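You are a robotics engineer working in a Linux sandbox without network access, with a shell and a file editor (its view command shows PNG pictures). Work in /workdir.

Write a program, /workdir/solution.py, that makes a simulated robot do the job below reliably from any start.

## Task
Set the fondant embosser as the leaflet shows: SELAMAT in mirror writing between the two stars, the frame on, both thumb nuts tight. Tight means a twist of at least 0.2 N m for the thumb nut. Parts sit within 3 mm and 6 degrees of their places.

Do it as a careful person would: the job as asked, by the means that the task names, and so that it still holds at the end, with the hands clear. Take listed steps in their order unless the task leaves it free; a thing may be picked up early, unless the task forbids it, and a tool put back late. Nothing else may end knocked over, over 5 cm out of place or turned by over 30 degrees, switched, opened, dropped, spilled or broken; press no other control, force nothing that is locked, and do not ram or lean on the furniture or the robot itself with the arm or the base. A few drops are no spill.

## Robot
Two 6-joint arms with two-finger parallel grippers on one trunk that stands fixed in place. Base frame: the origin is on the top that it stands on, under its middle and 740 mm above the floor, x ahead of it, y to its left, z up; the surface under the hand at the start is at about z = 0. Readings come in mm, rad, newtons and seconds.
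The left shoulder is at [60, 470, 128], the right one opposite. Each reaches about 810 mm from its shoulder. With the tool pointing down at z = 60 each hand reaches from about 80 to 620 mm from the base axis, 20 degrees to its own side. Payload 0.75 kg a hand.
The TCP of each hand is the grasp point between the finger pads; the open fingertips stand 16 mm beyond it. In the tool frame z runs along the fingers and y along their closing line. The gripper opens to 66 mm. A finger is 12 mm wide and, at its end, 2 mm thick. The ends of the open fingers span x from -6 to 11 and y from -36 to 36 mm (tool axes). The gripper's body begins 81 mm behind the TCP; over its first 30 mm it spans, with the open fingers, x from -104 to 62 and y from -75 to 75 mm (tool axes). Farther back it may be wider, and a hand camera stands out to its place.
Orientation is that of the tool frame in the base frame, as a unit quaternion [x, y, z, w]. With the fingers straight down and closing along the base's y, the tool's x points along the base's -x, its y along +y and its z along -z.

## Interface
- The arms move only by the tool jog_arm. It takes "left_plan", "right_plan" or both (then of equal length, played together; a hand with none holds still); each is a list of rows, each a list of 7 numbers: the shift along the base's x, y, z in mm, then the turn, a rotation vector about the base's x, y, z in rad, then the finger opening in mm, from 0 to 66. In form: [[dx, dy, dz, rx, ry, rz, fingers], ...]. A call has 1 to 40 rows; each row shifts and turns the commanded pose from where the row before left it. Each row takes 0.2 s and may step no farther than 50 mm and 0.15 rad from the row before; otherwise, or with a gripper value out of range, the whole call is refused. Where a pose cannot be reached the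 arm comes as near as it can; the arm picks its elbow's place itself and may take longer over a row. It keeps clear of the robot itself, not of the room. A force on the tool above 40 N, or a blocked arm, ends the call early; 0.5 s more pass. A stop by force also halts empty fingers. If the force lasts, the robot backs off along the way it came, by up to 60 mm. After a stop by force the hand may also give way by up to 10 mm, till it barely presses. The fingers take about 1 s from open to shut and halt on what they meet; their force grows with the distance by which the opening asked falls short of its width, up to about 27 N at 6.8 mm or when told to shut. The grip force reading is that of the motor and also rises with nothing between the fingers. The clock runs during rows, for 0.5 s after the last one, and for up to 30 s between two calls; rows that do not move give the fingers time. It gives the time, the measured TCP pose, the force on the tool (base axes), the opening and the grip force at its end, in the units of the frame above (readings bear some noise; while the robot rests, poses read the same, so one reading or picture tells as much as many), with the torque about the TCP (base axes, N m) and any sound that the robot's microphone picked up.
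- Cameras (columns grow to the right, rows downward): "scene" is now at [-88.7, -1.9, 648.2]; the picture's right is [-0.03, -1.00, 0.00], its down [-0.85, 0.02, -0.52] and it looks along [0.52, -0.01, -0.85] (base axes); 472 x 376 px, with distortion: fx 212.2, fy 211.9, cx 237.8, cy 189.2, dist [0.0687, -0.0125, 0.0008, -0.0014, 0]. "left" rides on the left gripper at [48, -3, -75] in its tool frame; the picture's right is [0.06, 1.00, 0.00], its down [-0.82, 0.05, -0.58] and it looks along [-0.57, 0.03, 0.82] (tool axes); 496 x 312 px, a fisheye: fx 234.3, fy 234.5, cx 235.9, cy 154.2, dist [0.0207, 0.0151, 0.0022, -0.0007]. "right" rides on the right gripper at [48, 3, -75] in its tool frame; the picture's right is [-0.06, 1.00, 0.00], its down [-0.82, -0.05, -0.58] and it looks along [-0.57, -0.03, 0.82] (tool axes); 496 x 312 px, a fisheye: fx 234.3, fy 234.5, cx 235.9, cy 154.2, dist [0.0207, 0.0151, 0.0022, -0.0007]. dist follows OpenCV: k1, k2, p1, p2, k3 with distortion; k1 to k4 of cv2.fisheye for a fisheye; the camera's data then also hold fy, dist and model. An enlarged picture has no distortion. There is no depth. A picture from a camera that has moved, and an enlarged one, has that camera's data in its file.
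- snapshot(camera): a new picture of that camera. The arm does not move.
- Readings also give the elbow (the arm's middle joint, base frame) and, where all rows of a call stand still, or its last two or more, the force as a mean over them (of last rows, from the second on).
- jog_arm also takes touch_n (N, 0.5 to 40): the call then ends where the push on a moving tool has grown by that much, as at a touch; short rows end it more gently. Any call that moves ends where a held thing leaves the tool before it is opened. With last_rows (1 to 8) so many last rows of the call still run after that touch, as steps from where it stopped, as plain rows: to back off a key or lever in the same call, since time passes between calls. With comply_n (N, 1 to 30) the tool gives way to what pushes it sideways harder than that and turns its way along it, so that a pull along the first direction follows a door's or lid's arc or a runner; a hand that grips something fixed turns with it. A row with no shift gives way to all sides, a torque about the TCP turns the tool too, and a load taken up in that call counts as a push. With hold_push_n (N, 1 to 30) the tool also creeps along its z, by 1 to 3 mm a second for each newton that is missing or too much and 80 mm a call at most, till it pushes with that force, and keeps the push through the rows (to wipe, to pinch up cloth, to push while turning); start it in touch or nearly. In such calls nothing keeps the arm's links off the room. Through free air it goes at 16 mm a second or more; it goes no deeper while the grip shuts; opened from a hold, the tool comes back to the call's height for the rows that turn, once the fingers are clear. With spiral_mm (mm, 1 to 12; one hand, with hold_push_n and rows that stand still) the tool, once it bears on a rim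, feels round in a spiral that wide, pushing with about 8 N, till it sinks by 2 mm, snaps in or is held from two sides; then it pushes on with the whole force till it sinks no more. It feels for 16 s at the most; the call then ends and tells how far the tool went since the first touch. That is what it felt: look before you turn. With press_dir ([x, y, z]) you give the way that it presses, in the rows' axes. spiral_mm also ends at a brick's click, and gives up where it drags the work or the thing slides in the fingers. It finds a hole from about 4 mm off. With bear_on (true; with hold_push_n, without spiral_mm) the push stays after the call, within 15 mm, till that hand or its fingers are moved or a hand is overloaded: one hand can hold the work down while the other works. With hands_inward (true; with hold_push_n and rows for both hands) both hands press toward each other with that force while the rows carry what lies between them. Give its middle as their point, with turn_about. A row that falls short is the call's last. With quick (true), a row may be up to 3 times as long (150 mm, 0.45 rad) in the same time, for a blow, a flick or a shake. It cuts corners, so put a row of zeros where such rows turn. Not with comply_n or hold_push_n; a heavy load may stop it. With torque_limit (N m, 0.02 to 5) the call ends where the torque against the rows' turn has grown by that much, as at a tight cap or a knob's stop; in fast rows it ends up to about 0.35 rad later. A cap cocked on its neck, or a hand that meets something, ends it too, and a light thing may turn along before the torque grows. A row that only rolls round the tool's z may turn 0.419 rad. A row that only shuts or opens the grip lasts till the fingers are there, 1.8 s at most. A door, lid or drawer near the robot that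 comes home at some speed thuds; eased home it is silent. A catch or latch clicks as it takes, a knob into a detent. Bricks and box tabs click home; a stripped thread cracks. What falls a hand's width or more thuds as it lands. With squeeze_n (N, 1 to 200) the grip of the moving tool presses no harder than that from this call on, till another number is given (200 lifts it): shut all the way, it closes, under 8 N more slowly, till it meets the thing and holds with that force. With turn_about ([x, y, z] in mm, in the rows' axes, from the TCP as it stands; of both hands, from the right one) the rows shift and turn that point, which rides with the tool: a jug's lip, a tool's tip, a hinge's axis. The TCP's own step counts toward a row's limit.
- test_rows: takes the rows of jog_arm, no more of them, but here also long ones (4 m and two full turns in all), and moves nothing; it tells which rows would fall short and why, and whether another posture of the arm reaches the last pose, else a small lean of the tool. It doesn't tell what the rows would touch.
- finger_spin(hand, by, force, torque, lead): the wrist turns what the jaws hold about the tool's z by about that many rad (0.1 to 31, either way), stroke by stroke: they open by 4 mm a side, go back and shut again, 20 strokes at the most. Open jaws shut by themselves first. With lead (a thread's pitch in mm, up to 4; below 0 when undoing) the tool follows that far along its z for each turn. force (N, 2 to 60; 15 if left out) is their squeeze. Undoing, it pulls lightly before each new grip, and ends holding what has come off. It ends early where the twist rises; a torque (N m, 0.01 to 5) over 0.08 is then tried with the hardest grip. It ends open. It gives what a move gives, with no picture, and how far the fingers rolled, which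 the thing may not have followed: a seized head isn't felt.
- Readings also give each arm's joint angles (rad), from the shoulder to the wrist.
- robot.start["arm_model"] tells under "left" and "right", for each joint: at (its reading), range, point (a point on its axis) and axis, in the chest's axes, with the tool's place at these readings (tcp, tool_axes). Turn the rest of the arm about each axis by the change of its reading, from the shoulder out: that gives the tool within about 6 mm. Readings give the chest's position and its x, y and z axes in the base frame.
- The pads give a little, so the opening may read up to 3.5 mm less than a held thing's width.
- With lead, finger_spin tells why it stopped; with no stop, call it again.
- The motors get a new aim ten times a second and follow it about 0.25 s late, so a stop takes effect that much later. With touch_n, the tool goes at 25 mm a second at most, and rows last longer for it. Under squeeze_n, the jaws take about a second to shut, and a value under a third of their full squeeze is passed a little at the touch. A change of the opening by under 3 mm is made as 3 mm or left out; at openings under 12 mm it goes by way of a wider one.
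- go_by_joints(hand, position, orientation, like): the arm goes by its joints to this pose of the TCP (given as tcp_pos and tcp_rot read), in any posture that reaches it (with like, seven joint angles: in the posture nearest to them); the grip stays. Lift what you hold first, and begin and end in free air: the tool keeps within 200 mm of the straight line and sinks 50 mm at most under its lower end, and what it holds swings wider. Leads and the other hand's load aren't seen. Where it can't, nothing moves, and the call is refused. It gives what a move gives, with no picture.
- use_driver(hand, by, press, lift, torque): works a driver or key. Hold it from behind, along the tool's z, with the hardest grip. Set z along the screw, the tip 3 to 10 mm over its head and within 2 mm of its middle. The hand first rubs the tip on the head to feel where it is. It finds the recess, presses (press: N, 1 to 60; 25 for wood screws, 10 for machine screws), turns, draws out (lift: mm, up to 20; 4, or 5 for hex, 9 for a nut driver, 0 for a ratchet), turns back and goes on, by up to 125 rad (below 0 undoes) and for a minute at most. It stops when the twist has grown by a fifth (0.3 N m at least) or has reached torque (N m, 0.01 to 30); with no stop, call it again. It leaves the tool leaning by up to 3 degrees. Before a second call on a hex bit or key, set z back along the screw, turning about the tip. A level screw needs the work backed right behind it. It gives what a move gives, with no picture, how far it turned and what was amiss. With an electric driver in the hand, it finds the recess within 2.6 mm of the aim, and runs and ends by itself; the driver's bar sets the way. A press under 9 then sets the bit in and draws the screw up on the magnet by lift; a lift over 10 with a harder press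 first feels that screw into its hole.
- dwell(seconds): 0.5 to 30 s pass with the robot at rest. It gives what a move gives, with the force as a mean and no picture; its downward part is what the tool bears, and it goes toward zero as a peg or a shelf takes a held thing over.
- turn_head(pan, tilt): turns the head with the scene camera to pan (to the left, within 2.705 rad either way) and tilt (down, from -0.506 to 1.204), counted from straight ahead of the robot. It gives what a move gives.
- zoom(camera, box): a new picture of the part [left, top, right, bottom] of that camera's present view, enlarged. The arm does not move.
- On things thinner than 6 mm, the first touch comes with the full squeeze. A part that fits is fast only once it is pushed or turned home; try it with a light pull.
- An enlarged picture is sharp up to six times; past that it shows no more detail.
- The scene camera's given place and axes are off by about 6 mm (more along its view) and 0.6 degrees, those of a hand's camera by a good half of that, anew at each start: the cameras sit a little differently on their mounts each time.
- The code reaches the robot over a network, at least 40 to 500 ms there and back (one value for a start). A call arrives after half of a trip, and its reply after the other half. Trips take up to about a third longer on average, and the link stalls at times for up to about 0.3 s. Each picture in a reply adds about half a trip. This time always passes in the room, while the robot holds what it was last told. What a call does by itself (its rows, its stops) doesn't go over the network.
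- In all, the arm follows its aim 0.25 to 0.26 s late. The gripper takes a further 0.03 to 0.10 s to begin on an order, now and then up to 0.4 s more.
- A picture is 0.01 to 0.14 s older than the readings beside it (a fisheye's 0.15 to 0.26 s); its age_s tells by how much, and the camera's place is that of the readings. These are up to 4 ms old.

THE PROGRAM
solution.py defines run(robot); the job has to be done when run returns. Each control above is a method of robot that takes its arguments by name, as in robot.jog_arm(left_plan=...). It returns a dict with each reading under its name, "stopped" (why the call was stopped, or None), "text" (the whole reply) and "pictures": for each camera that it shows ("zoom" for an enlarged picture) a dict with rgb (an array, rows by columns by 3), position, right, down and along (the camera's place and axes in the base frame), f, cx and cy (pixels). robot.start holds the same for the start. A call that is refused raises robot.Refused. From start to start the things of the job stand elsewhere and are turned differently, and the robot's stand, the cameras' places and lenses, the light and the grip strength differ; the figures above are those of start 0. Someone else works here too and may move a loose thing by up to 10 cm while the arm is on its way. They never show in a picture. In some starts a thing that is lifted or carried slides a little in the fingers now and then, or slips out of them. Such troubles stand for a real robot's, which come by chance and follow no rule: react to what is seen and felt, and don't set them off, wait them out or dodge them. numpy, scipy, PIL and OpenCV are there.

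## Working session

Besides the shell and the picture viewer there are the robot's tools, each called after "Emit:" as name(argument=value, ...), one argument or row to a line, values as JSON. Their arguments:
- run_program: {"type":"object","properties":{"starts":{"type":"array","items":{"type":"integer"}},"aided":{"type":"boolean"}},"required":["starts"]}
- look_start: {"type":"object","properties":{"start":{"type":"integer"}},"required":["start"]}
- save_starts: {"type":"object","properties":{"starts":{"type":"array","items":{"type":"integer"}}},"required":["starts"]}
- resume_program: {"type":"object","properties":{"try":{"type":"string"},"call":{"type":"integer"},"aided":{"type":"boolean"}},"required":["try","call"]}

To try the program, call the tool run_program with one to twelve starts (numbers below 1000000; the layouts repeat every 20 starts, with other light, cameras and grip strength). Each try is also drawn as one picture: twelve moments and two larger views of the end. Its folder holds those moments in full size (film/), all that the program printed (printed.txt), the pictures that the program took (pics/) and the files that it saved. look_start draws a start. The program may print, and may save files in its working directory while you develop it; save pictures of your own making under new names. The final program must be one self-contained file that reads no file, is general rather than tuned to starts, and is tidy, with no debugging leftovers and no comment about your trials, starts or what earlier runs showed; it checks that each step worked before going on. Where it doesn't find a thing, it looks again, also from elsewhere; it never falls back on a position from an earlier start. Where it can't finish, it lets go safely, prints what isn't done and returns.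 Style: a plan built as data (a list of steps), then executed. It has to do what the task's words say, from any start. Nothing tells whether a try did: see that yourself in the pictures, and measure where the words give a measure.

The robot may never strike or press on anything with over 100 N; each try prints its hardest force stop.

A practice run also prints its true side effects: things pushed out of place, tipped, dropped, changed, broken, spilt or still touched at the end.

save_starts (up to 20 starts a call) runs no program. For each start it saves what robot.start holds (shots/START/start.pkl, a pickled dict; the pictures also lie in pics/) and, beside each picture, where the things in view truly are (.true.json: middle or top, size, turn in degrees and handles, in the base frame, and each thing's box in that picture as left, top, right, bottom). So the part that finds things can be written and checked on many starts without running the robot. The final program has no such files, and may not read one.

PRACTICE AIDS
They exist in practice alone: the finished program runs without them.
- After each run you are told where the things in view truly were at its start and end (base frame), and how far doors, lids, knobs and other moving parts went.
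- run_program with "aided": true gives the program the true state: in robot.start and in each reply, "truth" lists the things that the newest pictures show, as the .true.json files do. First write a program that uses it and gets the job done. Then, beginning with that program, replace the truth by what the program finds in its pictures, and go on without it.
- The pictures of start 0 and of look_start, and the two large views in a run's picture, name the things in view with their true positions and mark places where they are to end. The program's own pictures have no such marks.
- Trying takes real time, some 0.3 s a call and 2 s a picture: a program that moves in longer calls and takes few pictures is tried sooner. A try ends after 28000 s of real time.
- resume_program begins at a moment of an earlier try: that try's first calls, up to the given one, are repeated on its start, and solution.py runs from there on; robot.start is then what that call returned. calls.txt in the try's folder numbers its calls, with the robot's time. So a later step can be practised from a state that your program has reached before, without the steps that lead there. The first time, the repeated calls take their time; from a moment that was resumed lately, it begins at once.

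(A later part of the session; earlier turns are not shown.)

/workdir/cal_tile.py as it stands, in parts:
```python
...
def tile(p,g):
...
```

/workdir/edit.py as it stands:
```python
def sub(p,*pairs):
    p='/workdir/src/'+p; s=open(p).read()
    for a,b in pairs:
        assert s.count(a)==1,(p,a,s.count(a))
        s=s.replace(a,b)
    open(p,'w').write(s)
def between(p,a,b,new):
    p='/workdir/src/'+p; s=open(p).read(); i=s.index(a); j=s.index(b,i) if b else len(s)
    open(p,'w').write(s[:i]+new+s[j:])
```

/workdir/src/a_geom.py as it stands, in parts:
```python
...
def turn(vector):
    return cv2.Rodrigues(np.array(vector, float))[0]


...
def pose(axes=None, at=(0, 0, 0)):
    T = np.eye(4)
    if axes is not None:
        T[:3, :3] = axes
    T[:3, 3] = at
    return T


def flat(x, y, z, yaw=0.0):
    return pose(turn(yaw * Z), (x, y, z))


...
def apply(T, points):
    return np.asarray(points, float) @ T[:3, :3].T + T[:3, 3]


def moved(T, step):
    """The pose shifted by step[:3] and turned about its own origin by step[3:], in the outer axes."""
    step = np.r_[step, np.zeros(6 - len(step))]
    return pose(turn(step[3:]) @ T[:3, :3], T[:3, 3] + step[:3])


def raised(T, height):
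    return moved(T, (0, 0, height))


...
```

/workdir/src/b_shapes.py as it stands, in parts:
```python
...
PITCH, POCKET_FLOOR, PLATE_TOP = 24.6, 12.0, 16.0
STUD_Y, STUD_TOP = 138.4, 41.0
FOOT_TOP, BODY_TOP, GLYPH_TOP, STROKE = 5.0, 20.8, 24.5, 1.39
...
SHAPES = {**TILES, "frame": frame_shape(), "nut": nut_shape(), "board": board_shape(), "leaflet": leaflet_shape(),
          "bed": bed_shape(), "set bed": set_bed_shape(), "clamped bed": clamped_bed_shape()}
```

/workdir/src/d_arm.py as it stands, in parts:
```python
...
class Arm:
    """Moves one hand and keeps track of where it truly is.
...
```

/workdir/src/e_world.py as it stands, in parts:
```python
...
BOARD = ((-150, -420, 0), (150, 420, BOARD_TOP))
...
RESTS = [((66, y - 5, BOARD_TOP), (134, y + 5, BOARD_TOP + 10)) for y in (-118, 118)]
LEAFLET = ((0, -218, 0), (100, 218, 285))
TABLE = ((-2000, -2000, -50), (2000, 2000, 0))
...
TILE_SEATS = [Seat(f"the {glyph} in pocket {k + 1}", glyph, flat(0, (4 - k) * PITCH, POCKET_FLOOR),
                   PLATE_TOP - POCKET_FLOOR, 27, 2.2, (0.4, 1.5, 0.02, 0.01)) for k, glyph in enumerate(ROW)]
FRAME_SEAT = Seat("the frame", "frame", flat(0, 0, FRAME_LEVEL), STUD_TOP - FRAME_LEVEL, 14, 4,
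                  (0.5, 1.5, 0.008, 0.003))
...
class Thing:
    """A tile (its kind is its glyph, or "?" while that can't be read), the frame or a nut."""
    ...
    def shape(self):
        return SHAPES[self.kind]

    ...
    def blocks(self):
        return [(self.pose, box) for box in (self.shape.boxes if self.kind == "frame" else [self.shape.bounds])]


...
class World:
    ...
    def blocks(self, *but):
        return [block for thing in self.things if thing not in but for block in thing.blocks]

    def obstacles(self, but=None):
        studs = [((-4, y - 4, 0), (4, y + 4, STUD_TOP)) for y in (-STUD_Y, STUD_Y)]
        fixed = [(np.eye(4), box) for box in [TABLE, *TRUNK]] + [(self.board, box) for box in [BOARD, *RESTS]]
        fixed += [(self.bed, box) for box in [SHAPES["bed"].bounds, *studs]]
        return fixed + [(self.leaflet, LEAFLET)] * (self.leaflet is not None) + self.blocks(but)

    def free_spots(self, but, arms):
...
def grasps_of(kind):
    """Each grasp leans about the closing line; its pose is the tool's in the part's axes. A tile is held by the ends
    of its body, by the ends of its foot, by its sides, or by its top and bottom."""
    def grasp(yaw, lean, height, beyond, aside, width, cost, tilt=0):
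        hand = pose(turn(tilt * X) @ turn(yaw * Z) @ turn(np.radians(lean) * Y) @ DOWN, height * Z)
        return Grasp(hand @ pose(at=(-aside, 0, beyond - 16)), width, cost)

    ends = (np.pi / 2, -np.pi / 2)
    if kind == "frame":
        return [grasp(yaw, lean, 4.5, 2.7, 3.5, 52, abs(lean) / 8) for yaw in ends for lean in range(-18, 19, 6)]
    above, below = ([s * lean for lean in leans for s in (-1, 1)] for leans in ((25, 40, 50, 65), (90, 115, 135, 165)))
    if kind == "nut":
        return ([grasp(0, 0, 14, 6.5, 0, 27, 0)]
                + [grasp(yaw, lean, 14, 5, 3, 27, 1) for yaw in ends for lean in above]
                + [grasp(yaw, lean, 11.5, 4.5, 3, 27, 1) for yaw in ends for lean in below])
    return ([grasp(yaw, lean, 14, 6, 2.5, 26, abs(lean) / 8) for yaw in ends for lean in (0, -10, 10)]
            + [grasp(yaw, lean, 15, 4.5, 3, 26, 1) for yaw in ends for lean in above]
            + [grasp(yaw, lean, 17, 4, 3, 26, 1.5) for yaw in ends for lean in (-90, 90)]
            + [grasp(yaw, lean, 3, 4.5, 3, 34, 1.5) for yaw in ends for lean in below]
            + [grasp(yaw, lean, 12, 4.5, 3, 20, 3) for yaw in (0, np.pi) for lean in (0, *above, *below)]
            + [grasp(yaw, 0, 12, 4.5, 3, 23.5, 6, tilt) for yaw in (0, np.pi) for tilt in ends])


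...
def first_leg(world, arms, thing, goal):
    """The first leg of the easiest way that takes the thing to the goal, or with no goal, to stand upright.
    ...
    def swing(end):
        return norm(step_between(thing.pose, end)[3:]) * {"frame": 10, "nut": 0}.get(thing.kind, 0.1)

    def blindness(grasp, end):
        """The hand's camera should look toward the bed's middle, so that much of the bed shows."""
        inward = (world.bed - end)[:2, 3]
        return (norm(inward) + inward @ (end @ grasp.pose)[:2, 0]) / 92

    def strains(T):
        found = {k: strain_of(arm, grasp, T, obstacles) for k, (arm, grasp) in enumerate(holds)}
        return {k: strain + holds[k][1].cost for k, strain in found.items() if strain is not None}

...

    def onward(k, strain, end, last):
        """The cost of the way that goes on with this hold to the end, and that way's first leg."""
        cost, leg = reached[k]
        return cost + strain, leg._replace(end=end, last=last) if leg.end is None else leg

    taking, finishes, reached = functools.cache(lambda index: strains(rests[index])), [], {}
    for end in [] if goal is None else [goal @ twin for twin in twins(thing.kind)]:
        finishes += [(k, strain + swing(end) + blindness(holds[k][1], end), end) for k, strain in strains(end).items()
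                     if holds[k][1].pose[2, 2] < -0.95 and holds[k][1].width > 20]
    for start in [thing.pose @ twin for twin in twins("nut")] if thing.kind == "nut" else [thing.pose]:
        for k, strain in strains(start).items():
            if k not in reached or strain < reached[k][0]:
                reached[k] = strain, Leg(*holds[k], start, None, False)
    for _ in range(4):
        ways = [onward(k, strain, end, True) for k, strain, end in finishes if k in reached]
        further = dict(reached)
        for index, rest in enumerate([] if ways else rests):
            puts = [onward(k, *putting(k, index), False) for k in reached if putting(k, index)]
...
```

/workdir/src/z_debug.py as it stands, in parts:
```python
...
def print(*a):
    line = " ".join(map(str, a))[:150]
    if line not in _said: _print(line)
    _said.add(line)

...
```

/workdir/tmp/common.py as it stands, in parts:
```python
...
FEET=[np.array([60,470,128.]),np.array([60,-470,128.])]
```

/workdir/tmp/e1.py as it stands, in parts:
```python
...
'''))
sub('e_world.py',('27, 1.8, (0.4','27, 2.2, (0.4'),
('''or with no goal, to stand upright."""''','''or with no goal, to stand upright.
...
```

```bash
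cd /workdir && python3 - <<'E'
from edit import *
sub('e_world.py',("""    of its body, by the ends of its foot, by its sides, or by its top and bottom.\"\"\"
""","""    of its body, by the ends of its foot, by its sides, or by its top and bottom. The frame is held across its width,
    deep between the fingers where there is room below it, or else by one rail.\"\"\"
"""),
("""        return [grasp(yaw, lean, 4.5, 2.7, 3.5, 52, abs(lean) / 8) for yaw in ends for lean in range(-18, 19, 6)]
""","""        across = [grasp(yaw, lean, 4.5, beyond, 3.5, 52, cost + abs(lean) / 8)
                  for yaw in ends for lean in range(-18, 19, 6) for beyond, cost in ((7.5, 0), (2.7, 5))]
        rail = [grasp(yaw, lean, 4.5, 4.5, 3.5, 12, 3) for yaw in ends for lean in (0, -15, 15)]
        return across + [held._replace(pose=moved(held.pose, (x,))) for held in rail for x in (-20, 20)]
"""),
("""        finishes += [(k, strain + swing(end) + blindness(holds[k][1], end), end) for k, strain in strains(end).items()
                     if holds""","""        finishes += [(k, strain + swing(end) + blindness(holds[k][1], end), end)
                     for k, strain in strains(raised(end, 3)).items()
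                     if holds"""))
E
cat > tmp/f2.py <<'E'
from common import *
class R: start=pickle.load(open('/workdir/shots/0/start.pkl','rb'))
arms=[Arm(R,s) for s in('left','right')]
def world(y0):
    w=World(FEET); w.board=flat(325,y0,0); w.bed=flat(305,y0,14); w.leaflet=flat(560,y0,4)@pose(turn(.35*Y))
    w.things=[Thing(s.kind,w.bed@s.pose) for s in TILE_SEATS]+[Thing('nut',flat(425,y0-210,14)),Thing('nut',flat(425,y0-275,14))]
    return w
w=world(0)
solid=[(w.board,b) for b in [BOARD,*RESTS]]+[(w.bed,b) for b in SHAPES['bed'].boxes]+[(t.pose,b) for t in w.things[:9] for b in t.shape.boxes+[((-10,-7,0),(10,7,24.5))]]+[(w.bed,((-3,y-3,0),(3,y+3,41))) for y in(-STUD_Y,STUD_Y)]
lo=np.array([apply(T,b[0]) for T,b in solid]); hi=np.array([apply(T,b[1]) for T,b in solid])
P=np.array([(x,y,z) for x in np.arange(-26,27,1.) for y in (0,118,STUD_Y) for z in(-4,4) if abs(x)>=14 or y>0])
def zmin(x,r):
    p=P@turn(r*Y).T+(x,0,0); ins=((p[:,None,:2]>lo[:,:2])&(p[:,None,:2]<hi[:,:2])).all(2)
    return ((ins*hi[:,2]).max(1)-p[:,2]).max()
rs=np.radians(np.arange(-60,61))
for x in range(280,412,6):
    z=np.array([zmin(x,r) for r in rs]); k=z.argmin(); line='x %d z %.0f roll %d:'%(x,z[k],np.degrees(rs[k]))
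    for y0 in(-35,15,-85):
        w=world(y0); f=Thing('frame',flat(x,y0,z[k])@pose(turn(rs[k]*Y))@flat(0,0,-4)); w.things.append(f); t=time.time()
        l=first_leg(w,arms,f,w.bed@FRAME_SEAT.pose)
        line+='  NONE' if l is None else '  %s w%d tip%.1f lean%d %s'%(l.arm.side[0],l.grasp.width,apply(l.grasp.pose,(3.5,0,16))[2],np.degrees(np.arccos(-l.grasp.pose[2,2])),'last' if l.last else 'via')
        line+=' %.1fs'%(time.time()-t)
    print(line,flush=True)
E
cd tmp && python3 f2.py
```

```text
x 280 z 43 roll -39:  r w52 tip-3.0 lean0 last 1.3s  l w52 tip-3.0 lean0 last 1.3s  r w52 tip-3.0 lean0 last 1.0s
x 286 z 46 roll -41:  NONE 1.3s  NONE 1.3s  NONE 1.2s
x 292 z 50 roll -44:  r w12 tip0.2 lean14 via 1.9s  l w12 tip0.2 lean14 via 2.0s  r w12 tip0.0 lean0 via 1.6s
x 298 z 56 roll -49:  r w12 tip0.2 lean14 via 2.0s  l w12 tip0.2 lean14 via 2.0s  r w12 tip0.0 lean0 via 1.6s
x 304 z 59 roll 0:  r w52 tip-3.0 lean0 last 1.2s  l w52 tip-3.0 lean0 last 1.3s  r w52 tip-3.0 lean0 last 1.0s
x 310 z 58 roll 29:  r w52 tip-3.0 lean0 last 1.1s  l w52 tip-3.0 lean0 last 1.1s  r w52 tip-3.0 lean0 last 0.9s
x 316 z 52 roll 47:  r w12 tip0.2 lean14 via 1.3s  l w12 tip0.2 lean14 via 1.4s  r w12 tip0.0 lean0 via 1.4s
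x 322 z 47 roll 44:  NONE 1.1s  NONE 1.1s  NONE 0.9s
x 328 z 45 roll 39:  r w52 tip1.8 lean6 last 1.1s  l w52 tip1.9 lean11 last 1.1s  r w52 tip1.8 lean0 last 0.9s
x 334 z 40 roll 39:  r w52 tip1.8 lean6 last 1.1s  l w52 tip1.9 lean11 last 1.1s  r w52 tip1.8 lean0 last 0.9s
x 340 z 35 roll 38:  NONE 1.0s  NONE 1.1s  NONE 0.9s
x 346 z 30 roll 27:  NONE 1.3s  NONE 1.4s  NONE 0.9s
x 352 z 27 roll 21:  NONE 1.1s  NONE 1.2s  NONE 0.9s
x 358 z 26 roll 18:  NONE 1.2s  NONE 1.3s  NONE 1.1s
x 364 z 25 roll 14:  r w52 tip1.8 lean0 last 1.3s  NONE 1.2s  r w52 tip1.8 lean0 last 1.0s
x 370 z 26 roll -8:  r w12 tip0.2 lean14 via 2.0s  l w12 tip0.2 lean14 via 2.1s  r w12 tip0.0 lean0 via 1.6s
x 376 z 24 roll -14:  r w12 tip0.2 lean14 via 2.0s  l w12 tip0.2 lean14 via 2.0s  r w12 tip0.0 lean0 via 1.7s
x 382 z 25 roll -16:  r w12 tip0.2 lean14 via 2.0s  l w12 tip0.2 lean14 via 2.0s  r w12 tip0.0 lean0 via 1.6s
x 388 z 27 roll -21:  r w12 tip0.2 lean14 via 1.9s  l w12 tip0.2 lean14 via 1.9s  r w12 tip0.0 lean0 via 1.3s
x 394 z 28 roll 0:  r w52 tip-3.0 lean0 last 1.0s  l w52 tip-3.0 lean0 last 1.1s  r w52 tip-3.0 lean0 last 0.9s
x 400 z 28 roll 0:  r w52 tip-3.0 lean0 last 1.0s  l w52 tip-3.0 lean0 last 1.1s  r w52 tip-3.0 lean0 last 0.8s
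x 406 z 28 roll 0:  r w52 tip-3.0 lean0 last 1.0s  l w52 tip-3.0 lean0 last 1.0s  r w52 tip-3.0 lean0 last 0.9s
```

```bash
cd /workdir && python3 - <<'E'
from edit import *
sub('e_world.py',("""        rail = [grasp(yaw, lean, 4.5, 4.5, 3.5, 12, 3) for yaw in ends for lean in (0, -15, 15)]
        return across + [held._replace(pose=moved(held.pose, (x,))) for held in rail for x in (-20, 20)]
""","""        rail = [grasp(yaw, lean, 0, beyond, 3.5, 12, cost)
                for yaw in ends for lean in (0, -15, 15) for beyond, cost in ((5.5, 3), (3, 7))]
        return across + [held._replace(pose=pose(turn(roll * Y), (x, 0, 4)) @ held.pose, cost=held.cost + 4 * abs(roll))
                         for held in rail for x in (-20, 20) for roll in (0, -0.35, 0.35)]
"""),
("""        fixed += [(self.bed, box) for box in [SHAPES["bed"].bounds, *studs]]
        return fixed + [(self.leaflet, LEAFLET)] * (self.leaflet is not None) + self.blocks(but)
""","""        fixed += [(self.bed, box) for box in BED] + [(self.leaflet, LEAFLET)] * (self.leaflet is not None)
        row = [tile for tile in map(self.at_seat, TILE_SEATS) if tile not in (None, but)]
        return fixed + [(tile.pose, box) for tile in row for box in SEATED_TILE] + self.blocks(but, *row)
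"""),
("""        studs = [((-4, y - 4, 0), (4, y + 4, STUD_TOP)) for y in (-STUD_Y, STUD_Y)]
""",""),
("""LEAFLET = """,'''BED = [((-40, -160, 0), (40, 160, POCKET_FLOOR)), ((-28.5, -156, 0), (28.5, 156, PLATE_TOP)),
       *[((-4, y - 4, 0), (4, y + 4, STUD_TOP)) for y in (-STUD_Y, STUD_Y)]]
SEATED_TILE = [((-13, -12.5, 0), (13, 12.5, BODY_TOP)), ((-10.5, -10, 0), (10.5, 10, GLYPH_TOP))]
LEAFLET = '''))
E
cd tmp && sed -i 's/range(280,412,6)/range(280,400,3)/' f2.py && python3 f2.py
```

```text
x 280 z 43 roll -39:  r w52 tip-3.0 lean0 last 2.6s  l w52 tip-3.0 lean0 last 3.0s  r w52 tip-3.0 lean0 last 2.7s
x 283 z 45 roll -38:  r w52 tip1.8 lean0 last 3.1s  l w52 tip1.8 lean0 last 3.4s  r w52 tip1.8 lean0 last 2.7s
x 286 z 46 roll -41:  r w52 tip1.8 lean0 last 3.2s  l w52 tip1.8 lean0 last 3.4s  r w52 tip1.8 lean0 last 2.6s
x 289 z 47 roll -45:  r w12 tip-1.2 lean20 via 4.0s  r w12 tip-1.2 lean20 via 4.1s  r w12 tip-1.0 lean24 via 4.1s
x 292 z 50 roll -44:  r w12 tip1.1 lean14 via 5.0s  l w12 tip1.1 lean14 via 5.2s  r w12 tip-1.5 lean0 via 4.3s
x 295 z 52 roll -49:  r w12 tip-1.3 lean14 via 4.9s  l w12 tip-1.3 lean14 via 5.3s  r w12 tip-1.5 lean0 via 4.5s
x 298 z 56 roll -49:  r w12 tip-1.3 lean14 via 5.2s  l w12 tip-1.3 lean14 via 5.3s  r w12 tip-1.5 lean0 via 4.3s
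x 301 z 59 roll -28:  r w52 tip-3.0 lean0 last 3.6s  l w52 tip-3.0 lean0 last 3.6s  r w52 tip-3.0 lean0 last 3.0s
x 304 z 59 roll 0:  r w52 tip-3.0 lean0 last 3.6s  l w52 tip-3.0 lean0 last 3.6s  r w52 tip-3.0 lean0 last 2.8s
x 307 z 59 roll 0:  r w52 tip-3.0 lean0 last 3.5s  l w52 tip-3.0 lean0 last 3.6s  r w52 tip-3.0 lean0 last 3.0s
x 310 z 58 roll 29:  r w52 tip-3.0 lean0 last 3.3s  l w52 tip-3.0 lean0 last 3.3s  r w52 tip-3.0 lean0 last 2.7s
x 313 z 54 roll 53:  r w12 tip-1.2 lean20 via 3.5s  l w12 tip-1.0 lean24 via 3.9s  r w12 tip-1.2 lean20 via 3.0s
x 316 z 52 roll 47:  r w12 tip-1.2 lean20 via 3.9s  l w12 tip-1.3 lean14 via 4.0s  r w52 tip1.8 lean0 last 2.5s
x 319 z 49 roll 45:  r w12 tip-1.2 lean20 via 4.0s  l w12 tip-1.2 lean20 via 3.8s  r w12 tip-1.2 lean20 via 4.0s
x 322 z 47 roll 44:  r w12 tip-1.2 lean20 via 3.9s  l w12 tip-1.2 lean20 via 3.8s  r w12 tip-1.2 lean20 via 4.0s
x 325 z 46 roll 40:  r w52 tip1.8 lean6 last 2.6s  l w12 tip-1.2 lean20 via 3.4s  r w52 tip1.8 lean0 last 2.1s
x 328 z 45 roll 39:  r w52 tip1.8 lean6 last 2.9s  l w52 tip1.9 lean11 last 3.1s  r w52 tip1.8 lean0 last 2.5s
x 331 z 42 roll 39:  r w52 tip-3.0 lean6 last 3.0s  l w52 tip-2.8 lean11 last 3.1s  r w52 tip-3.0 lean0 last 2.4s
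x 334 z 40 roll 39:  r w52 tip1.8 lean6 last 3.0s  l w52 tip1.9 lean11 last 3.0s  r w52 tip1.8 lean0 last 2.3s
x 337 z 37 roll 39:  r w52 tip1.8 lean6 last 2.9s  l w12 tip1.1 lean14 via 3.7s  r w52 tip1.8 lean0 last 2.3s
x 340 z 35 roll 38:  r w12 tip1.1 lean14 via 3.5s  l w12 tip1.1 lean14 via 3.8s  r w12 tip1.0 lean0 via 3.7s
x 343 z 31 roll 27:  r w12 tip-1.2 lean20 via 3.9s  l w12 tip-1.2 lean20 via 3.9s  r w12 tip-1.2 lean20 via 4.1s
x 346 z 30 roll 27:  r w12 tip1.2 lean20 via 3.8s  l w12 tip1.2 lean20 via 4.0s  r w12 tip1.2 lean20 via 3.8s
x 349 z 28 roll 22:  r w12 tip-1.2 lean20 via 3.8s  l w12 tip-1.2 lean20 via 4.0s  r w12 tip-1.2 lean20 via 3.9s
x 352 z 27 roll 21:  r w12 tip-1.2 lean20 via 3.9s  l w12 tip-1.2 lean20 via 4.0s  r w12 tip-1.2 lean20 via 4.0s
x 355 z 27 roll 19:  r w12 tip-1.2 lean20 via 3.9s  l w12 tip-1.2 lean20 via 4.1s  r w12 tip-1.2 lean20 via 3.8s
x 358 z 26 roll 18:  r w12 tip-1.2 lean20 via 3.7s  l w12 tip-1.2 lean20 via 3.9s  r w12 tip-1.2 lean20 via 3.8s
x 361 z 25 roll 17:  r w12 tip1.0 lean0 via 3.7s  l w12 tip1.2 lean20 via 3.8s  r w12 tip1.0 lean0 via 3.9s
x 364 z 25 roll 14:  r w52 tip1.8 lean0 last 3.1s  l w52 tip1.8 lean6 last 3.1s  r w52 tip1.8 lean0 last 2.3s
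x 367 z 27 roll 16:  r w52 tip1.8 lean0 last 2.7s  l w52 tip1.8 lean6 last 2.8s  r w52 tip1.8 lean0 last 2.2s
x 370 z 26 roll -8:  r w12 tip-1.3 lean14 via 4.4s  l w12 tip-1.3 lean14 via 4.6s  r w12 tip-1.5 lean0 via 3.8s
x 373 z 24 roll -13:  r w12 tip-1.3 lean14 via 4.4s  l w12 tip-1.3 lean14 via 4.5s  r w12 tip-1.5 lean0 via 3.9s
x 376 z 24 roll -14:  r w12 tip-1.3 lean14 via 4.7s  l w12 tip-1.3 lean14 via 4.7s  r w12 tip-1.5 lean0 via 4.1s
x 379 z 25 roll -14:  r w12 tip-1.3 lean14 via 4.6s  l w12 tip-1.3 lean14 via 4.7s  r w12 tip-1.5 lean0 via 4.0s
x 382 z 25 roll -16:  r w12 tip-1.3 lean14 via 4.7s  l w12 tip-1.3 lean14 via 4.5s  r w12 tip-1.5 lean0 via 3.9s
x 385 z 26 roll -18:  r w12 tip-1.3 lean14 via 4.5s  l w12 tip-1.3 lean14 via 4.7s  r w12 tip-1.5 lean0 via 4.1s
x 388 z 27 roll -21:  r w12 tip-1.3 lean14 via 4.8s  l w12 tip-1.3 lean14 via 4.8s  r w12 tip-1.5 lean0 via 4.1s
x 391 z 28 roll -14:  r w52 tip1.8 lean0 last 3.0s  l w52 tip1.8 lean0 last 3.2s  r w52 tip1.8 lean0 last 2.4s
x 394 z 28 roll 0:  r w52 tip-3.0 lean0 last 2.9s  l w52 tip-3.0 lean0 last 3.1s  r w52 tip-3.0 lean0 last 2.6s
x 397 z 28 roll 0:  r w52 tip-3.0 lean0 last 3.0s  l w52 tip-3.0 lean0 last 3.2s  r w52 tip-3.0 lean0 last 2.5s
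```

```bash
cd /workdir; ls; wc -l src/*; diff -rq src src_bak_045; cat src/g_job.py
```

```text
build.py
bundle.py
cal2.py
cal_arm.py
cal_bed.py
cal_tile.py
dev.py
edit.py
kin.py
lib0.py
mont.py
pics
plot.py
runs
shots
smoke.py
solution.py
solution_final_046.py.txt
src
src_bak_039
src_bak_043
src_bak_044
src_bak_045
start0
tmp
v0.py
  105 src/a_geom.py
  229 src/b_shapes.py
  250 src/c_view.py
  311 src/d_arm.py
  332 src/e_world.py
  235 src/f_survey.py
  398 src/g_job.py
   54 src/z_debug.py
 1914 total
Files src/a_geom.py and src_bak_045/a_geom.py differ
Files src/e_world.py and src_bak_045/e_world.py differ
Files src/f_survey.py and src_bak_045/f_survey.py differ
Files src/z_debug.py and src_bak_045/z_debug.py differ
# ---------------------------------------------------------------- the job

HANDS_FREE, FIRST_LOOK = ("free_hands", "both hands"), ("survey", "the parts")
PLAN = [
    HANDS_FREE,
    FIRST_LOOK,
    ("calibrate", "left"),
    ("calibrate", "right"),
    *[("seat", seat) for seat in TILE_SEATS],
    ("survey", "the row of tiles"),
    ("seat", FRAME_SEAT),
    *[(verb, seat) for seat in NUT_SEATS for verb in ("seat", "tighten")],
    ("survey", "the finished embosser"),
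]
PATIENCE = 24
STROKE_END, TWIST_WANTED, TWIST_ENOUGH = 2.7, 0.35, 0.255
OVERTURNED_NUT = pose(turn(np.pi * X), (0, 0, NUT_TOP + COLLAR))


def name_of(step):
    return f"{step[0]} {getattr(step[1], 'name', step[1])}"


class Job:
    def __init__(self, robot):
        self.robot, self.arms = robot, {side: Arm(robot, side) for side in ("left", "right")}
        self.world = World([arm.pivots[0] for arm in self.arms.values()])
        self.surveyor = Surveyor(robot, self.world)
        self.out, self.finished, self.effort = list(self.arms.values()), set(), collections.Counter()
        self.load = self.grip = self.spare = None
        self.misses, self.twists = 0, collections.Counter()

    def open_steps(self):
        """A part counts as seated only for as long as it is seen to be."""
        return [step for step in PLAN if (self.world.at_seat(step[1]) is None if step[0] == "seat"
                                          else name_of(step) not in self.finished)]

    def next_step(self):
        """The first open step, till patience with it runs out. Only a nut that won't tighten holds nothing up."""
        for step in self.open_steps():
            if self.effort[name_of(step)] < PATIENCE:
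                return step
            if step[0] != "tighten":
                break
        return None

    def do(self, step):
        """After a step that fails, the hands are freed and everything is found anew."""
        name = name_of(step)
        note("STEP", name, SPY[0].n, SPY[0].time)  # DBG
        try:
            getattr(self, step[0])(step[1])
            self.finished.add(name)
            self.effort[name] = self.effort[name] + 1 if step[0] == "seat" else 0
        except (Trouble, self.robot.Refused, ValueError, LookupError, cv2.error) as trouble:
            print(f"{name}: {trouble}")
            note("TROUBLE", trouble, "" if isinstance(trouble, Trouble) else __import__("traceback").format_exc())  # DBG
            for arm in self.out:
                arm.mishaps.append(arm.tool_at(arm.aim))
            self.effort[name] += 3
            self.finished -= {name_of(HANDS_FREE), name_of(FIRST_LOOK)}

    # the steps of the plan

    def free_hands(self, _):
        """Sets down whatever is still held, and parks the arms."""
        for arm in self.out:
            if self.load is not None and arm.opening == 0 and arm.width > 12:
                self.set_aside(arm)
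        self.load = None
        self.park()

    def survey(self, _):
        self.park()
        self.surveyor.survey()

    def calibrate(self, side):
        """Shows the hand's camera its own fingertips, and the bed from three sides."""
        arm, way = self.arms[side], 1 if side == "left" else -1
        self.park(but=arm)
        arm.opening, found = 38.0, False
        for x, y, z, yaw in ((0, 120, 190, -way), (-60, 90, 140, 0), (0, 70, 110, way), (-20, 150, 120, -way)):
            arm.goto(self.world.bed @ flat(x, way * y, z, yaw * np.pi / 2) @ pose(DOWN))
            view = arm.look()
            if not found:
                found, view = arm.find_fingertips(view), None
            if found:
                self.see_bed(arm, view or arm.look())
        if not found:
            raise Trouble("the camera doesn't show the fingertips")

    def seat(self, seat):
        """Takes the part one leg nearer to its seat. A part that is in the way or can't be read is stood up first."""
        world = self.world
        thing, goal = world.next_part(seat), world.bed @ seat.pose
        if thing is None:
            return self.look_round(goal[:3, 3])
        if thing.doubt is not SURE and world.over_bed(*thing.pose[:2, 3]):
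            return self.inspect(thing)
        if world.clamped(thing):
            raise Trouble("the part is clamped out of its place")
        leg = first_leg(world, self.arms.values(), thing, goal if thing.kind == seat.kind else None)
        if leg is None and thing.doubt is not SURE:
            return self.inspect(thing)
        if leg is None:
            raise Trouble("no hand can bring the part")
        note("leg", thing.kind, leg.arm.side, leg.last, thing.pose[:3, 3], "tilt", np.degrees(tilt_of(thing.pose)), leg.end[:3, 3], "lean", np.degrees(np.arccos(-leg.grasp.pose[2, 2])), leg.grasp.width)  # DBG
        thing.pose = leg.start
        if not self.pick(leg.arm, thing, leg.grasp):
            return
        if not leg.last:
            return self.put_down(leg.arm, leg.end)
        self.finished.discard(name_of(("tighten", seat)))
        self.twists[seat.name] = 0
        self.insert(leg.arm, seat, inv(world.bed) @ leg.end)
        self.let_go(leg.arm)
        leg.arm.lower(-5)
        self.see_on_bed(leg.arm, thing, spread(1.5, 3, 0.02, 0.02))
        note("  SEATED", offset_from(goal, thing))  # DBG

    def tighten(self, seat):
        """Runs the nut down, pulls it tight, and sees that it bears on the frame.

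        The twist that the wrist feels includes some 0.04 N m of its own friction. Where the fingers slip first, each
        new grip takes the nut a little farther, so less is asked from pull to pull.
        """
        nut = self.world.at_seat(seat)
        arm = self.nearest_arm(nut)
        if norm(arm.tool[:3, 3] - nut.pose[:3, 3]) > 30 and not self.inspect(nut):
            raise Trouble("the nut is gone")
        if self.twists[seat.name] < TWIST_ENOUGH and any(self.run_down(arm, nut) for _ in range(12)):
            for wanted in np.linspace(TWIST_WANTED, TWIST_ENOUGH, 7):
                self.twists[seat.name] = max(self.twists[seat.name], self.pull_tight(arm, nut))
                if self.twists[seat.name] > wanted:
                    break
        if not self.inspect(nut) or offset_from(self.world.bed @ seat.pose, nut)[2] > 2.5:
            self.twists[seat.name] = 0
        note("  NUT END", offset_from(self.world.bed @ seat.pose, nut))  # DBG
        if self.twists[seat.name] < TWIST_ENOUGH:
            raise Trouble("the nut is not tight on the frame")

    # looking with a hand

    def look_here(self, arm):
        """Seeks what is lacking with the hand's camera, where it is; tells whether anything was found."""
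        view, before = arm.look().behind([], arm.fingers()), len(self.world.things)
        record("handview", SPY[0].n, view.camera, cv2.imencode(".png", view.covered)[1], self.world.board, self.world.bed, self.world.leaflet, [(t.kind, t.pose) for t in self.world.things], SPY[0].truth)  # DBG
        self.surveyor.take_in_wood(view)
        self.surveyor.search(view, 1.1)
        return len(self.world.things) > before

    def look_round(self, near):
        """Seeks what is lacking with the hands' cameras, looking across the table, first near this place."""
        stands = [(arm, np.array([x, np.sign(arm.pivots[0][1]) * 190, 170]), way)
                  for arm in self.arms.values() for x in (240, 400) for way in (-1, 1)]
        for arm, at, way in sorted(stands, key=lambda stand: norm(stand[1] + 130 * stand[2] * Y - near)):
            self.park(but=arm)
            self.travel(arm, flat(*at, way * np.pi / 2) @ pose(DOWN), 66)
            if self.look_here(arm):
                return
        raise Trouble("the part is nowhere to be seen")

    def first_sight(self, arm, thing):
        """Makes sure of a thing from above it. If it isn't there as expected, it is sought, by turns: from here and
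        then with the scene camera, or with both hands from elsewhere."""
        at, view = thing.pose[:3, 3], self.look_at(arm, thing)
        try:
            self.see(arm, thing, thing.doubt + arm.doubt(at), view, [OVERTURNED_NUT] * (thing.kind == "nut"))
        except Trouble:
            self.world.things.remove(thing)
            self.misses += 1
            if thing.kind == "frame" or self.misses % 2 and not self.look_here(arm):
                raise
            if not self.misses % 2:
                self.look_round(at)
            return False
        if thing.kind in TILES:
            reading, clear = view.behind([], arm.fingers()).read_glyph(thing.pose, SURE)
            note("  read", reading.kind, clear)  # DBG
            if clear and (reading.kind != thing.kind or norm(offset_from(reading.pose, thing)[3:]) > 1):
                self.world.rename(thing, reading.kind)
                thing.pose = reading.pose
                self.see(arm, thing, SURE, view)
        return True

    def inspect(self, thing):
        """Takes a close look at how a part lies; tells whether it is there."""
        arm, at = self.nearest_arm(thing), thing.pose[:3, 3]
        self.park(but=arm)
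        inward = -np.sign(arm.pivots[0][1]) * np.pi / 2
        self.travel(arm, flat(*at[:2], CLEAR_HEIGHT + 5, yaw_of(self.world.bed) + inward) @ pose(DOWN), 50)
        if not self.first_sight(arm, thing):
            return False
        if self.world.over_bed(*thing.pose[:2, 3]):
            self.see_on_bed(arm, thing, SURE)
        thing.doubt = SURE
        return True

    def see_bed(self, arm, view):
        """The bed's pose as this hand has it; the sight also mends what is known of the arm's fault."""
        bed, (shape, parts) = self.world.bed, self.world.bed_now()
        view = view.behind(self.world.blocks(*parts), arm.fingers())
        fit = view.fit(shape, bed, arm.doubt(bed[:3, 3]), 2 if arm.sights else 10)
        note("  bed", SPY[0].n, fit.share, step_between(arm.tool, bed @ inv(fit.pose) @ arm.tool))  # DBG
        if fit.share < (0.5 if len(arm.sights) > 3 else 0.6):
            raise Trouble("the bed is not where it was")
        seen = inv(arm.tool) @ fit.pose
        arm.learn(fit, bed)
        if len(arm.sights) > 3:
            self.world.move_bed(arm.tool @ seen)
        return arm.tool @ seen

    def look_at(self, arm, thing):
        return arm.look(apply(thing.pose, corners(np.add(thing.shape.bounds, [[-20], [20]]))))

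    def see(self, arm, thing, cov, view=None, other_ways=()):
        """Mends the thing's pose from a picture of the hand's camera; it may also lie in one of the other ways."""
        view = (view or self.look_at(arm, thing)).behind(self.world.covers(thing), arm.fingers())
        fits = [view.fit(thing.shape, thing.pose @ way, cov) for way in (np.eye(4), *other_ways)]
        fit = max(fits, key=lambda fit: fit.share)
        note("  see", thing.kind, SPY[0].n, fit.share, step_between(thing.pose, fit.pose))  # DBG
        if fit.share < 0.58:
            raise Trouble("the part is not where it was")
        thing.pose = fit.pose

    def see_on_bed(self, arm, thing, cov):
        """Measures the thing against the bed, both in one picture, and gives its pose as this hand has it."""
        view = arm.look()
        self.see(arm, thing, cov, view)
        from_hand = inv(arm.tool) @ thing.pose
        bed = self.see_bed(arm, view)
        thing.pose = self.world.bed @ inv(bed) @ arm.tool @ from_hand
        return arm.tool @ from_hand

    def see_load(self, arm):
        """Measures how the load sits in the fingers, and gives the picture."""
        view = arm.look()
        self.load.pose = arm.tool @ self.grip
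        self.see(arm, self.load, spread(2.5, 2.5, 0.04, 0.02), view)
        self.grip = inv(arm.tool) @ self.load.pose
        return view

    # moving

    def nearest_arm(self, thing):
        return min(self.arms.values(), key=lambda arm: norm(arm.pivots[0] - thing.pose[:3, 3]))

    def park(self, but=None):
        for arm in self.out:
            if arm is not but:
                self.travel(arm, flat(300, np.sign(arm.pivots[0][1]) * 390, 300) @ pose(DOWN), 66)
        self.out = [but] if but else []

    def travel(self, arm, end, opening=None):
        """Goes up, across and down to the pose. The fingers change only up there, and the hand turns only away from
        the leaflet and the trunk."""
        if arm.tool[2, 3] < CLEAR_HEIGHT - 10:
            arm.goto(moved(arm.tool, 20 * way_out(arm.tool)), aloft(arm.tool))
        if opening is not None:
            arm.opening = float(opening)
        high = [arm.tool, end if end[2, 3] >= CLEAR_HEIGHT else aloft(end)]
        farthest = 340 if self.load is not None and self.load.kind == "frame" else 420
        inner = [moved(T, (np.clip(T[0, 3], 200, farthest) - T[0, 3],)) for T in high]
        stops = high[:1]
        for T in (*inner, high[1], end):
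            if T is end or norm(step_between(stops[-1], T)) > 3 and arm.joints_for(T) is not None:
                stops.append(T)
        arm.goto(*stops[1:])

    def pick(self, arm, thing, grasp):
        """Looks at the thing from above and from close by, then grips it, unless it lies otherwise than planned."""
        self.park(but=arm)
        planned, kind, was_sure = thing.pose, thing.kind, thing.doubt is SURE
        self.travel(arm, aloft(planned @ grasp.pose), grasp.width + SPARE_OPENING)
        if not self.first_sight(arm, thing):
            return False
        thing.doubt, change = SURE, step_between(planned, thing.pose)
        if norm(change[3:]) > 0.15 or norm(change[:3]) > 7 and not was_sure or thing.kind != kind:
            return False
        tool = thing.pose @ grasp.pose
        arm.goto(moved(tool, 26 * way_out(tool)), stride=25)
        self.see(arm, thing, SURE)
        tool = thing.pose @ grasp.pose
        arm.settle(moved(tool, 22 * way_out(tool)), np.eye(4), (1.2, 3, 0.025, 0.025), tries=3)
        arm.goto(moved(tool, 1.5 * way_out(tool)), stride=10)
        arm.settle(tool, np.eye(4), (1.3, 1.0, 0.02, 0.03), tries=6)
        self.spare = arm.opening
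        arm.grip(0)
        note("  width", arm.width)  # DBG
        if not -4.5 < arm.width - grasp.width < 2:
            arm.grip(self.spare)
            raise Trouble("the fingers missed the part")
        self.load, self.grip, self.misses = thing, inv(arm.tool) @ thing.pose, 0
        self.grip[1, 3] = inv(grasp.pose)[1, 3]
        return True

    def let_go(self, arm):
        self.load.pose = arm.tool @ self.grip
        arm.grip(self.spare)
        self.load = None

    def put_down(self, arm, end):
        thing = self.load
        self.travel(arm, raised(end, 18) @ inv(self.grip))
        self.see_load(arm)
        arm.goto(raised(end, 4) @ inv(self.grip), stride=10)
        arm.settle(end, self.grip, (2.5, 1.5, 0.03, 0.06), above=3, tries=3)
        arm.lower((arm.tool @ self.grip)[2, 3] - end[2, 3] + 2)
        self.let_go(arm)
        thing.pose = self.world.fallen(thing)
        arm.goto(moved(arm.tool, 20 * way_out(arm.tool)), aloft(arm.tool), stride=25)
        self.see(arm, thing, spread(3, 1.5, 0.01, 0.05))

    def set_aside(self, arm):
        """Lowers the load, as it hangs, onto a free place, or failing that onto what lies below, and lets go."""
        T = arm.tool @ self.grip
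        lowest = np.r_[T[:2, 3], apply(T, corners(self.load.shape.bounds))[:, 2].min()]
        ends = [moved(arm.tool, spot + 10 * Z - lowest) for spot in self.world.free_spots(self.load, [arm])]
        ends = [end for end in ends if arm.joints_for(end) is not None]
        if ends and not self.effort[name_of(HANDS_FREE)]:
            self.travel(arm, ends[-1])
            arm.lower(12)
        else:
            arm.touch_down()
        self.let_go(arm)

    def insert(self, arm, seat, place):
        """Lines the load up with its seat, both seen in one picture, and lowers it lightly till it is home.
        Lower down the load is partly hidden, so there it is always sought from how it was held higher up."""
        foot, plain_grip = corners(self.load.shape.bounds)[::2], self.grip
        self.travel(arm, raised(self.world.bed @ place, seat.rim + seat.hover) @ inv(self.grip))
        for _ in range(14):
            self.grip = plain_grip
            goal = self.see_bed(arm, self.see_load(arm)) @ place
            held = arm.tool @ self.grip
            height, highest = held[2, 3] - goal[2, 3], apply(inv(goal) @ held, foot)[:, 2].max()
            note("  OFF", step_between(goal, held), highest)  # DBG
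            if height < seat.home:
                return
            if height > seat.rim + 10:
                plain_grip = self.grip
                arm.goto(raised(goal, seat.rim + 5) @ inv(self.grip), stride=10)
            elif highest > seat.rim - 0.5:
                if height < seat.rim + 2:
                    arm.lower(height - seat.rim - 4)
                arm.settle(raised(goal, seat.rim), self.grip, seat.slack, above=4, tries=6)
                arm.lower((arm.tool @ self.grip)[2, 3] - goal[2, 3] - seat.rim + 5)
            elif highest > max(14, height + 4):
                arm.goto(raised(goal, 19) @ inv(self.grip), stride=5, free=False)
            elif height > 12:
                arm.wiggle_to(raised(goal, 8) @ inv(self.grip))
            elif height > 5:
                arm.goto(raised(goal, -1) @ inv(self.grip), stride=5, free=False)
            else:
                arm.lower(height + 2)
        raise Trouble("the part doesn't go home")

    # turning a nut

    def take_nut(self, arm, nut, angle, aside):
        """Rolls the open hand to this angle, and shuts it on the nut with the wrist's axis so far aside of it."""
        arm.opening = 39.0
        arm.relax()
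        arm.roll(angle)
        self.see(arm, nut, spread(2, 2, 0.01, 0.001), arm.look())
        grasp = pose(DOWN, (aside, 0, NUT_TOP + 1))
        tool = flat(*nut.pose[:3, 3], yaw_of(arm.tool @ inv(grasp))) @ grasp
        note("  NUT", nut.pose[:3, 3], step_between(arm.tool, tool))  # DBG
        if norm(arm.tool[:3, 3] - tool[:3, 3]) > 8:
            arm.goto(raised(tool, 2), stride=10)
        arm.settle(tool, np.eye(4), (0.8, 1.2, 0.025, 0.05), tries=5)
        arm.grip(0)

    def run_down(self, arm, nut):
        """One stroke, as far as the wrist goes; tells whether the nut came to a stop.
        The open fingers wind back above the nut, where they catch on neither it nor the tiles."""
        arm.lower(arm.tool[2, 3] - nut.pose[2, 3] - NUT_TOP - 21)
        self.take_nut(arm, nut, -STROKE_END, 0)
        arm.lower(1)
        stopped = arm.roll(STROKE_END, 40, torque_limit=0.15)
        arm.grip(39)
        return stopped

    def pull_tight(self, arm, nut):
        """A short turn with the middle of the pads, which grips best; gives the twist that it reached."""
        self.take_nut(arm, nut, np.clip(arm.rolled - 0.15, -STROKE_END, STROKE_END - 0.4), 3.3)
        twist = arm.twist_home(TWIST_WANTED)
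        arm.grip(39)
        return twist


def run(robot):
    job = Job(robot)
    while step := job.next_step():
        job.do(step)
    job.do(HANDS_FREE)
    undone = [name_of(step) for step in job.open_steps()]
    print(f"Not done: {'; '.join(undone)}" if undone else "The embosser is set.")
```

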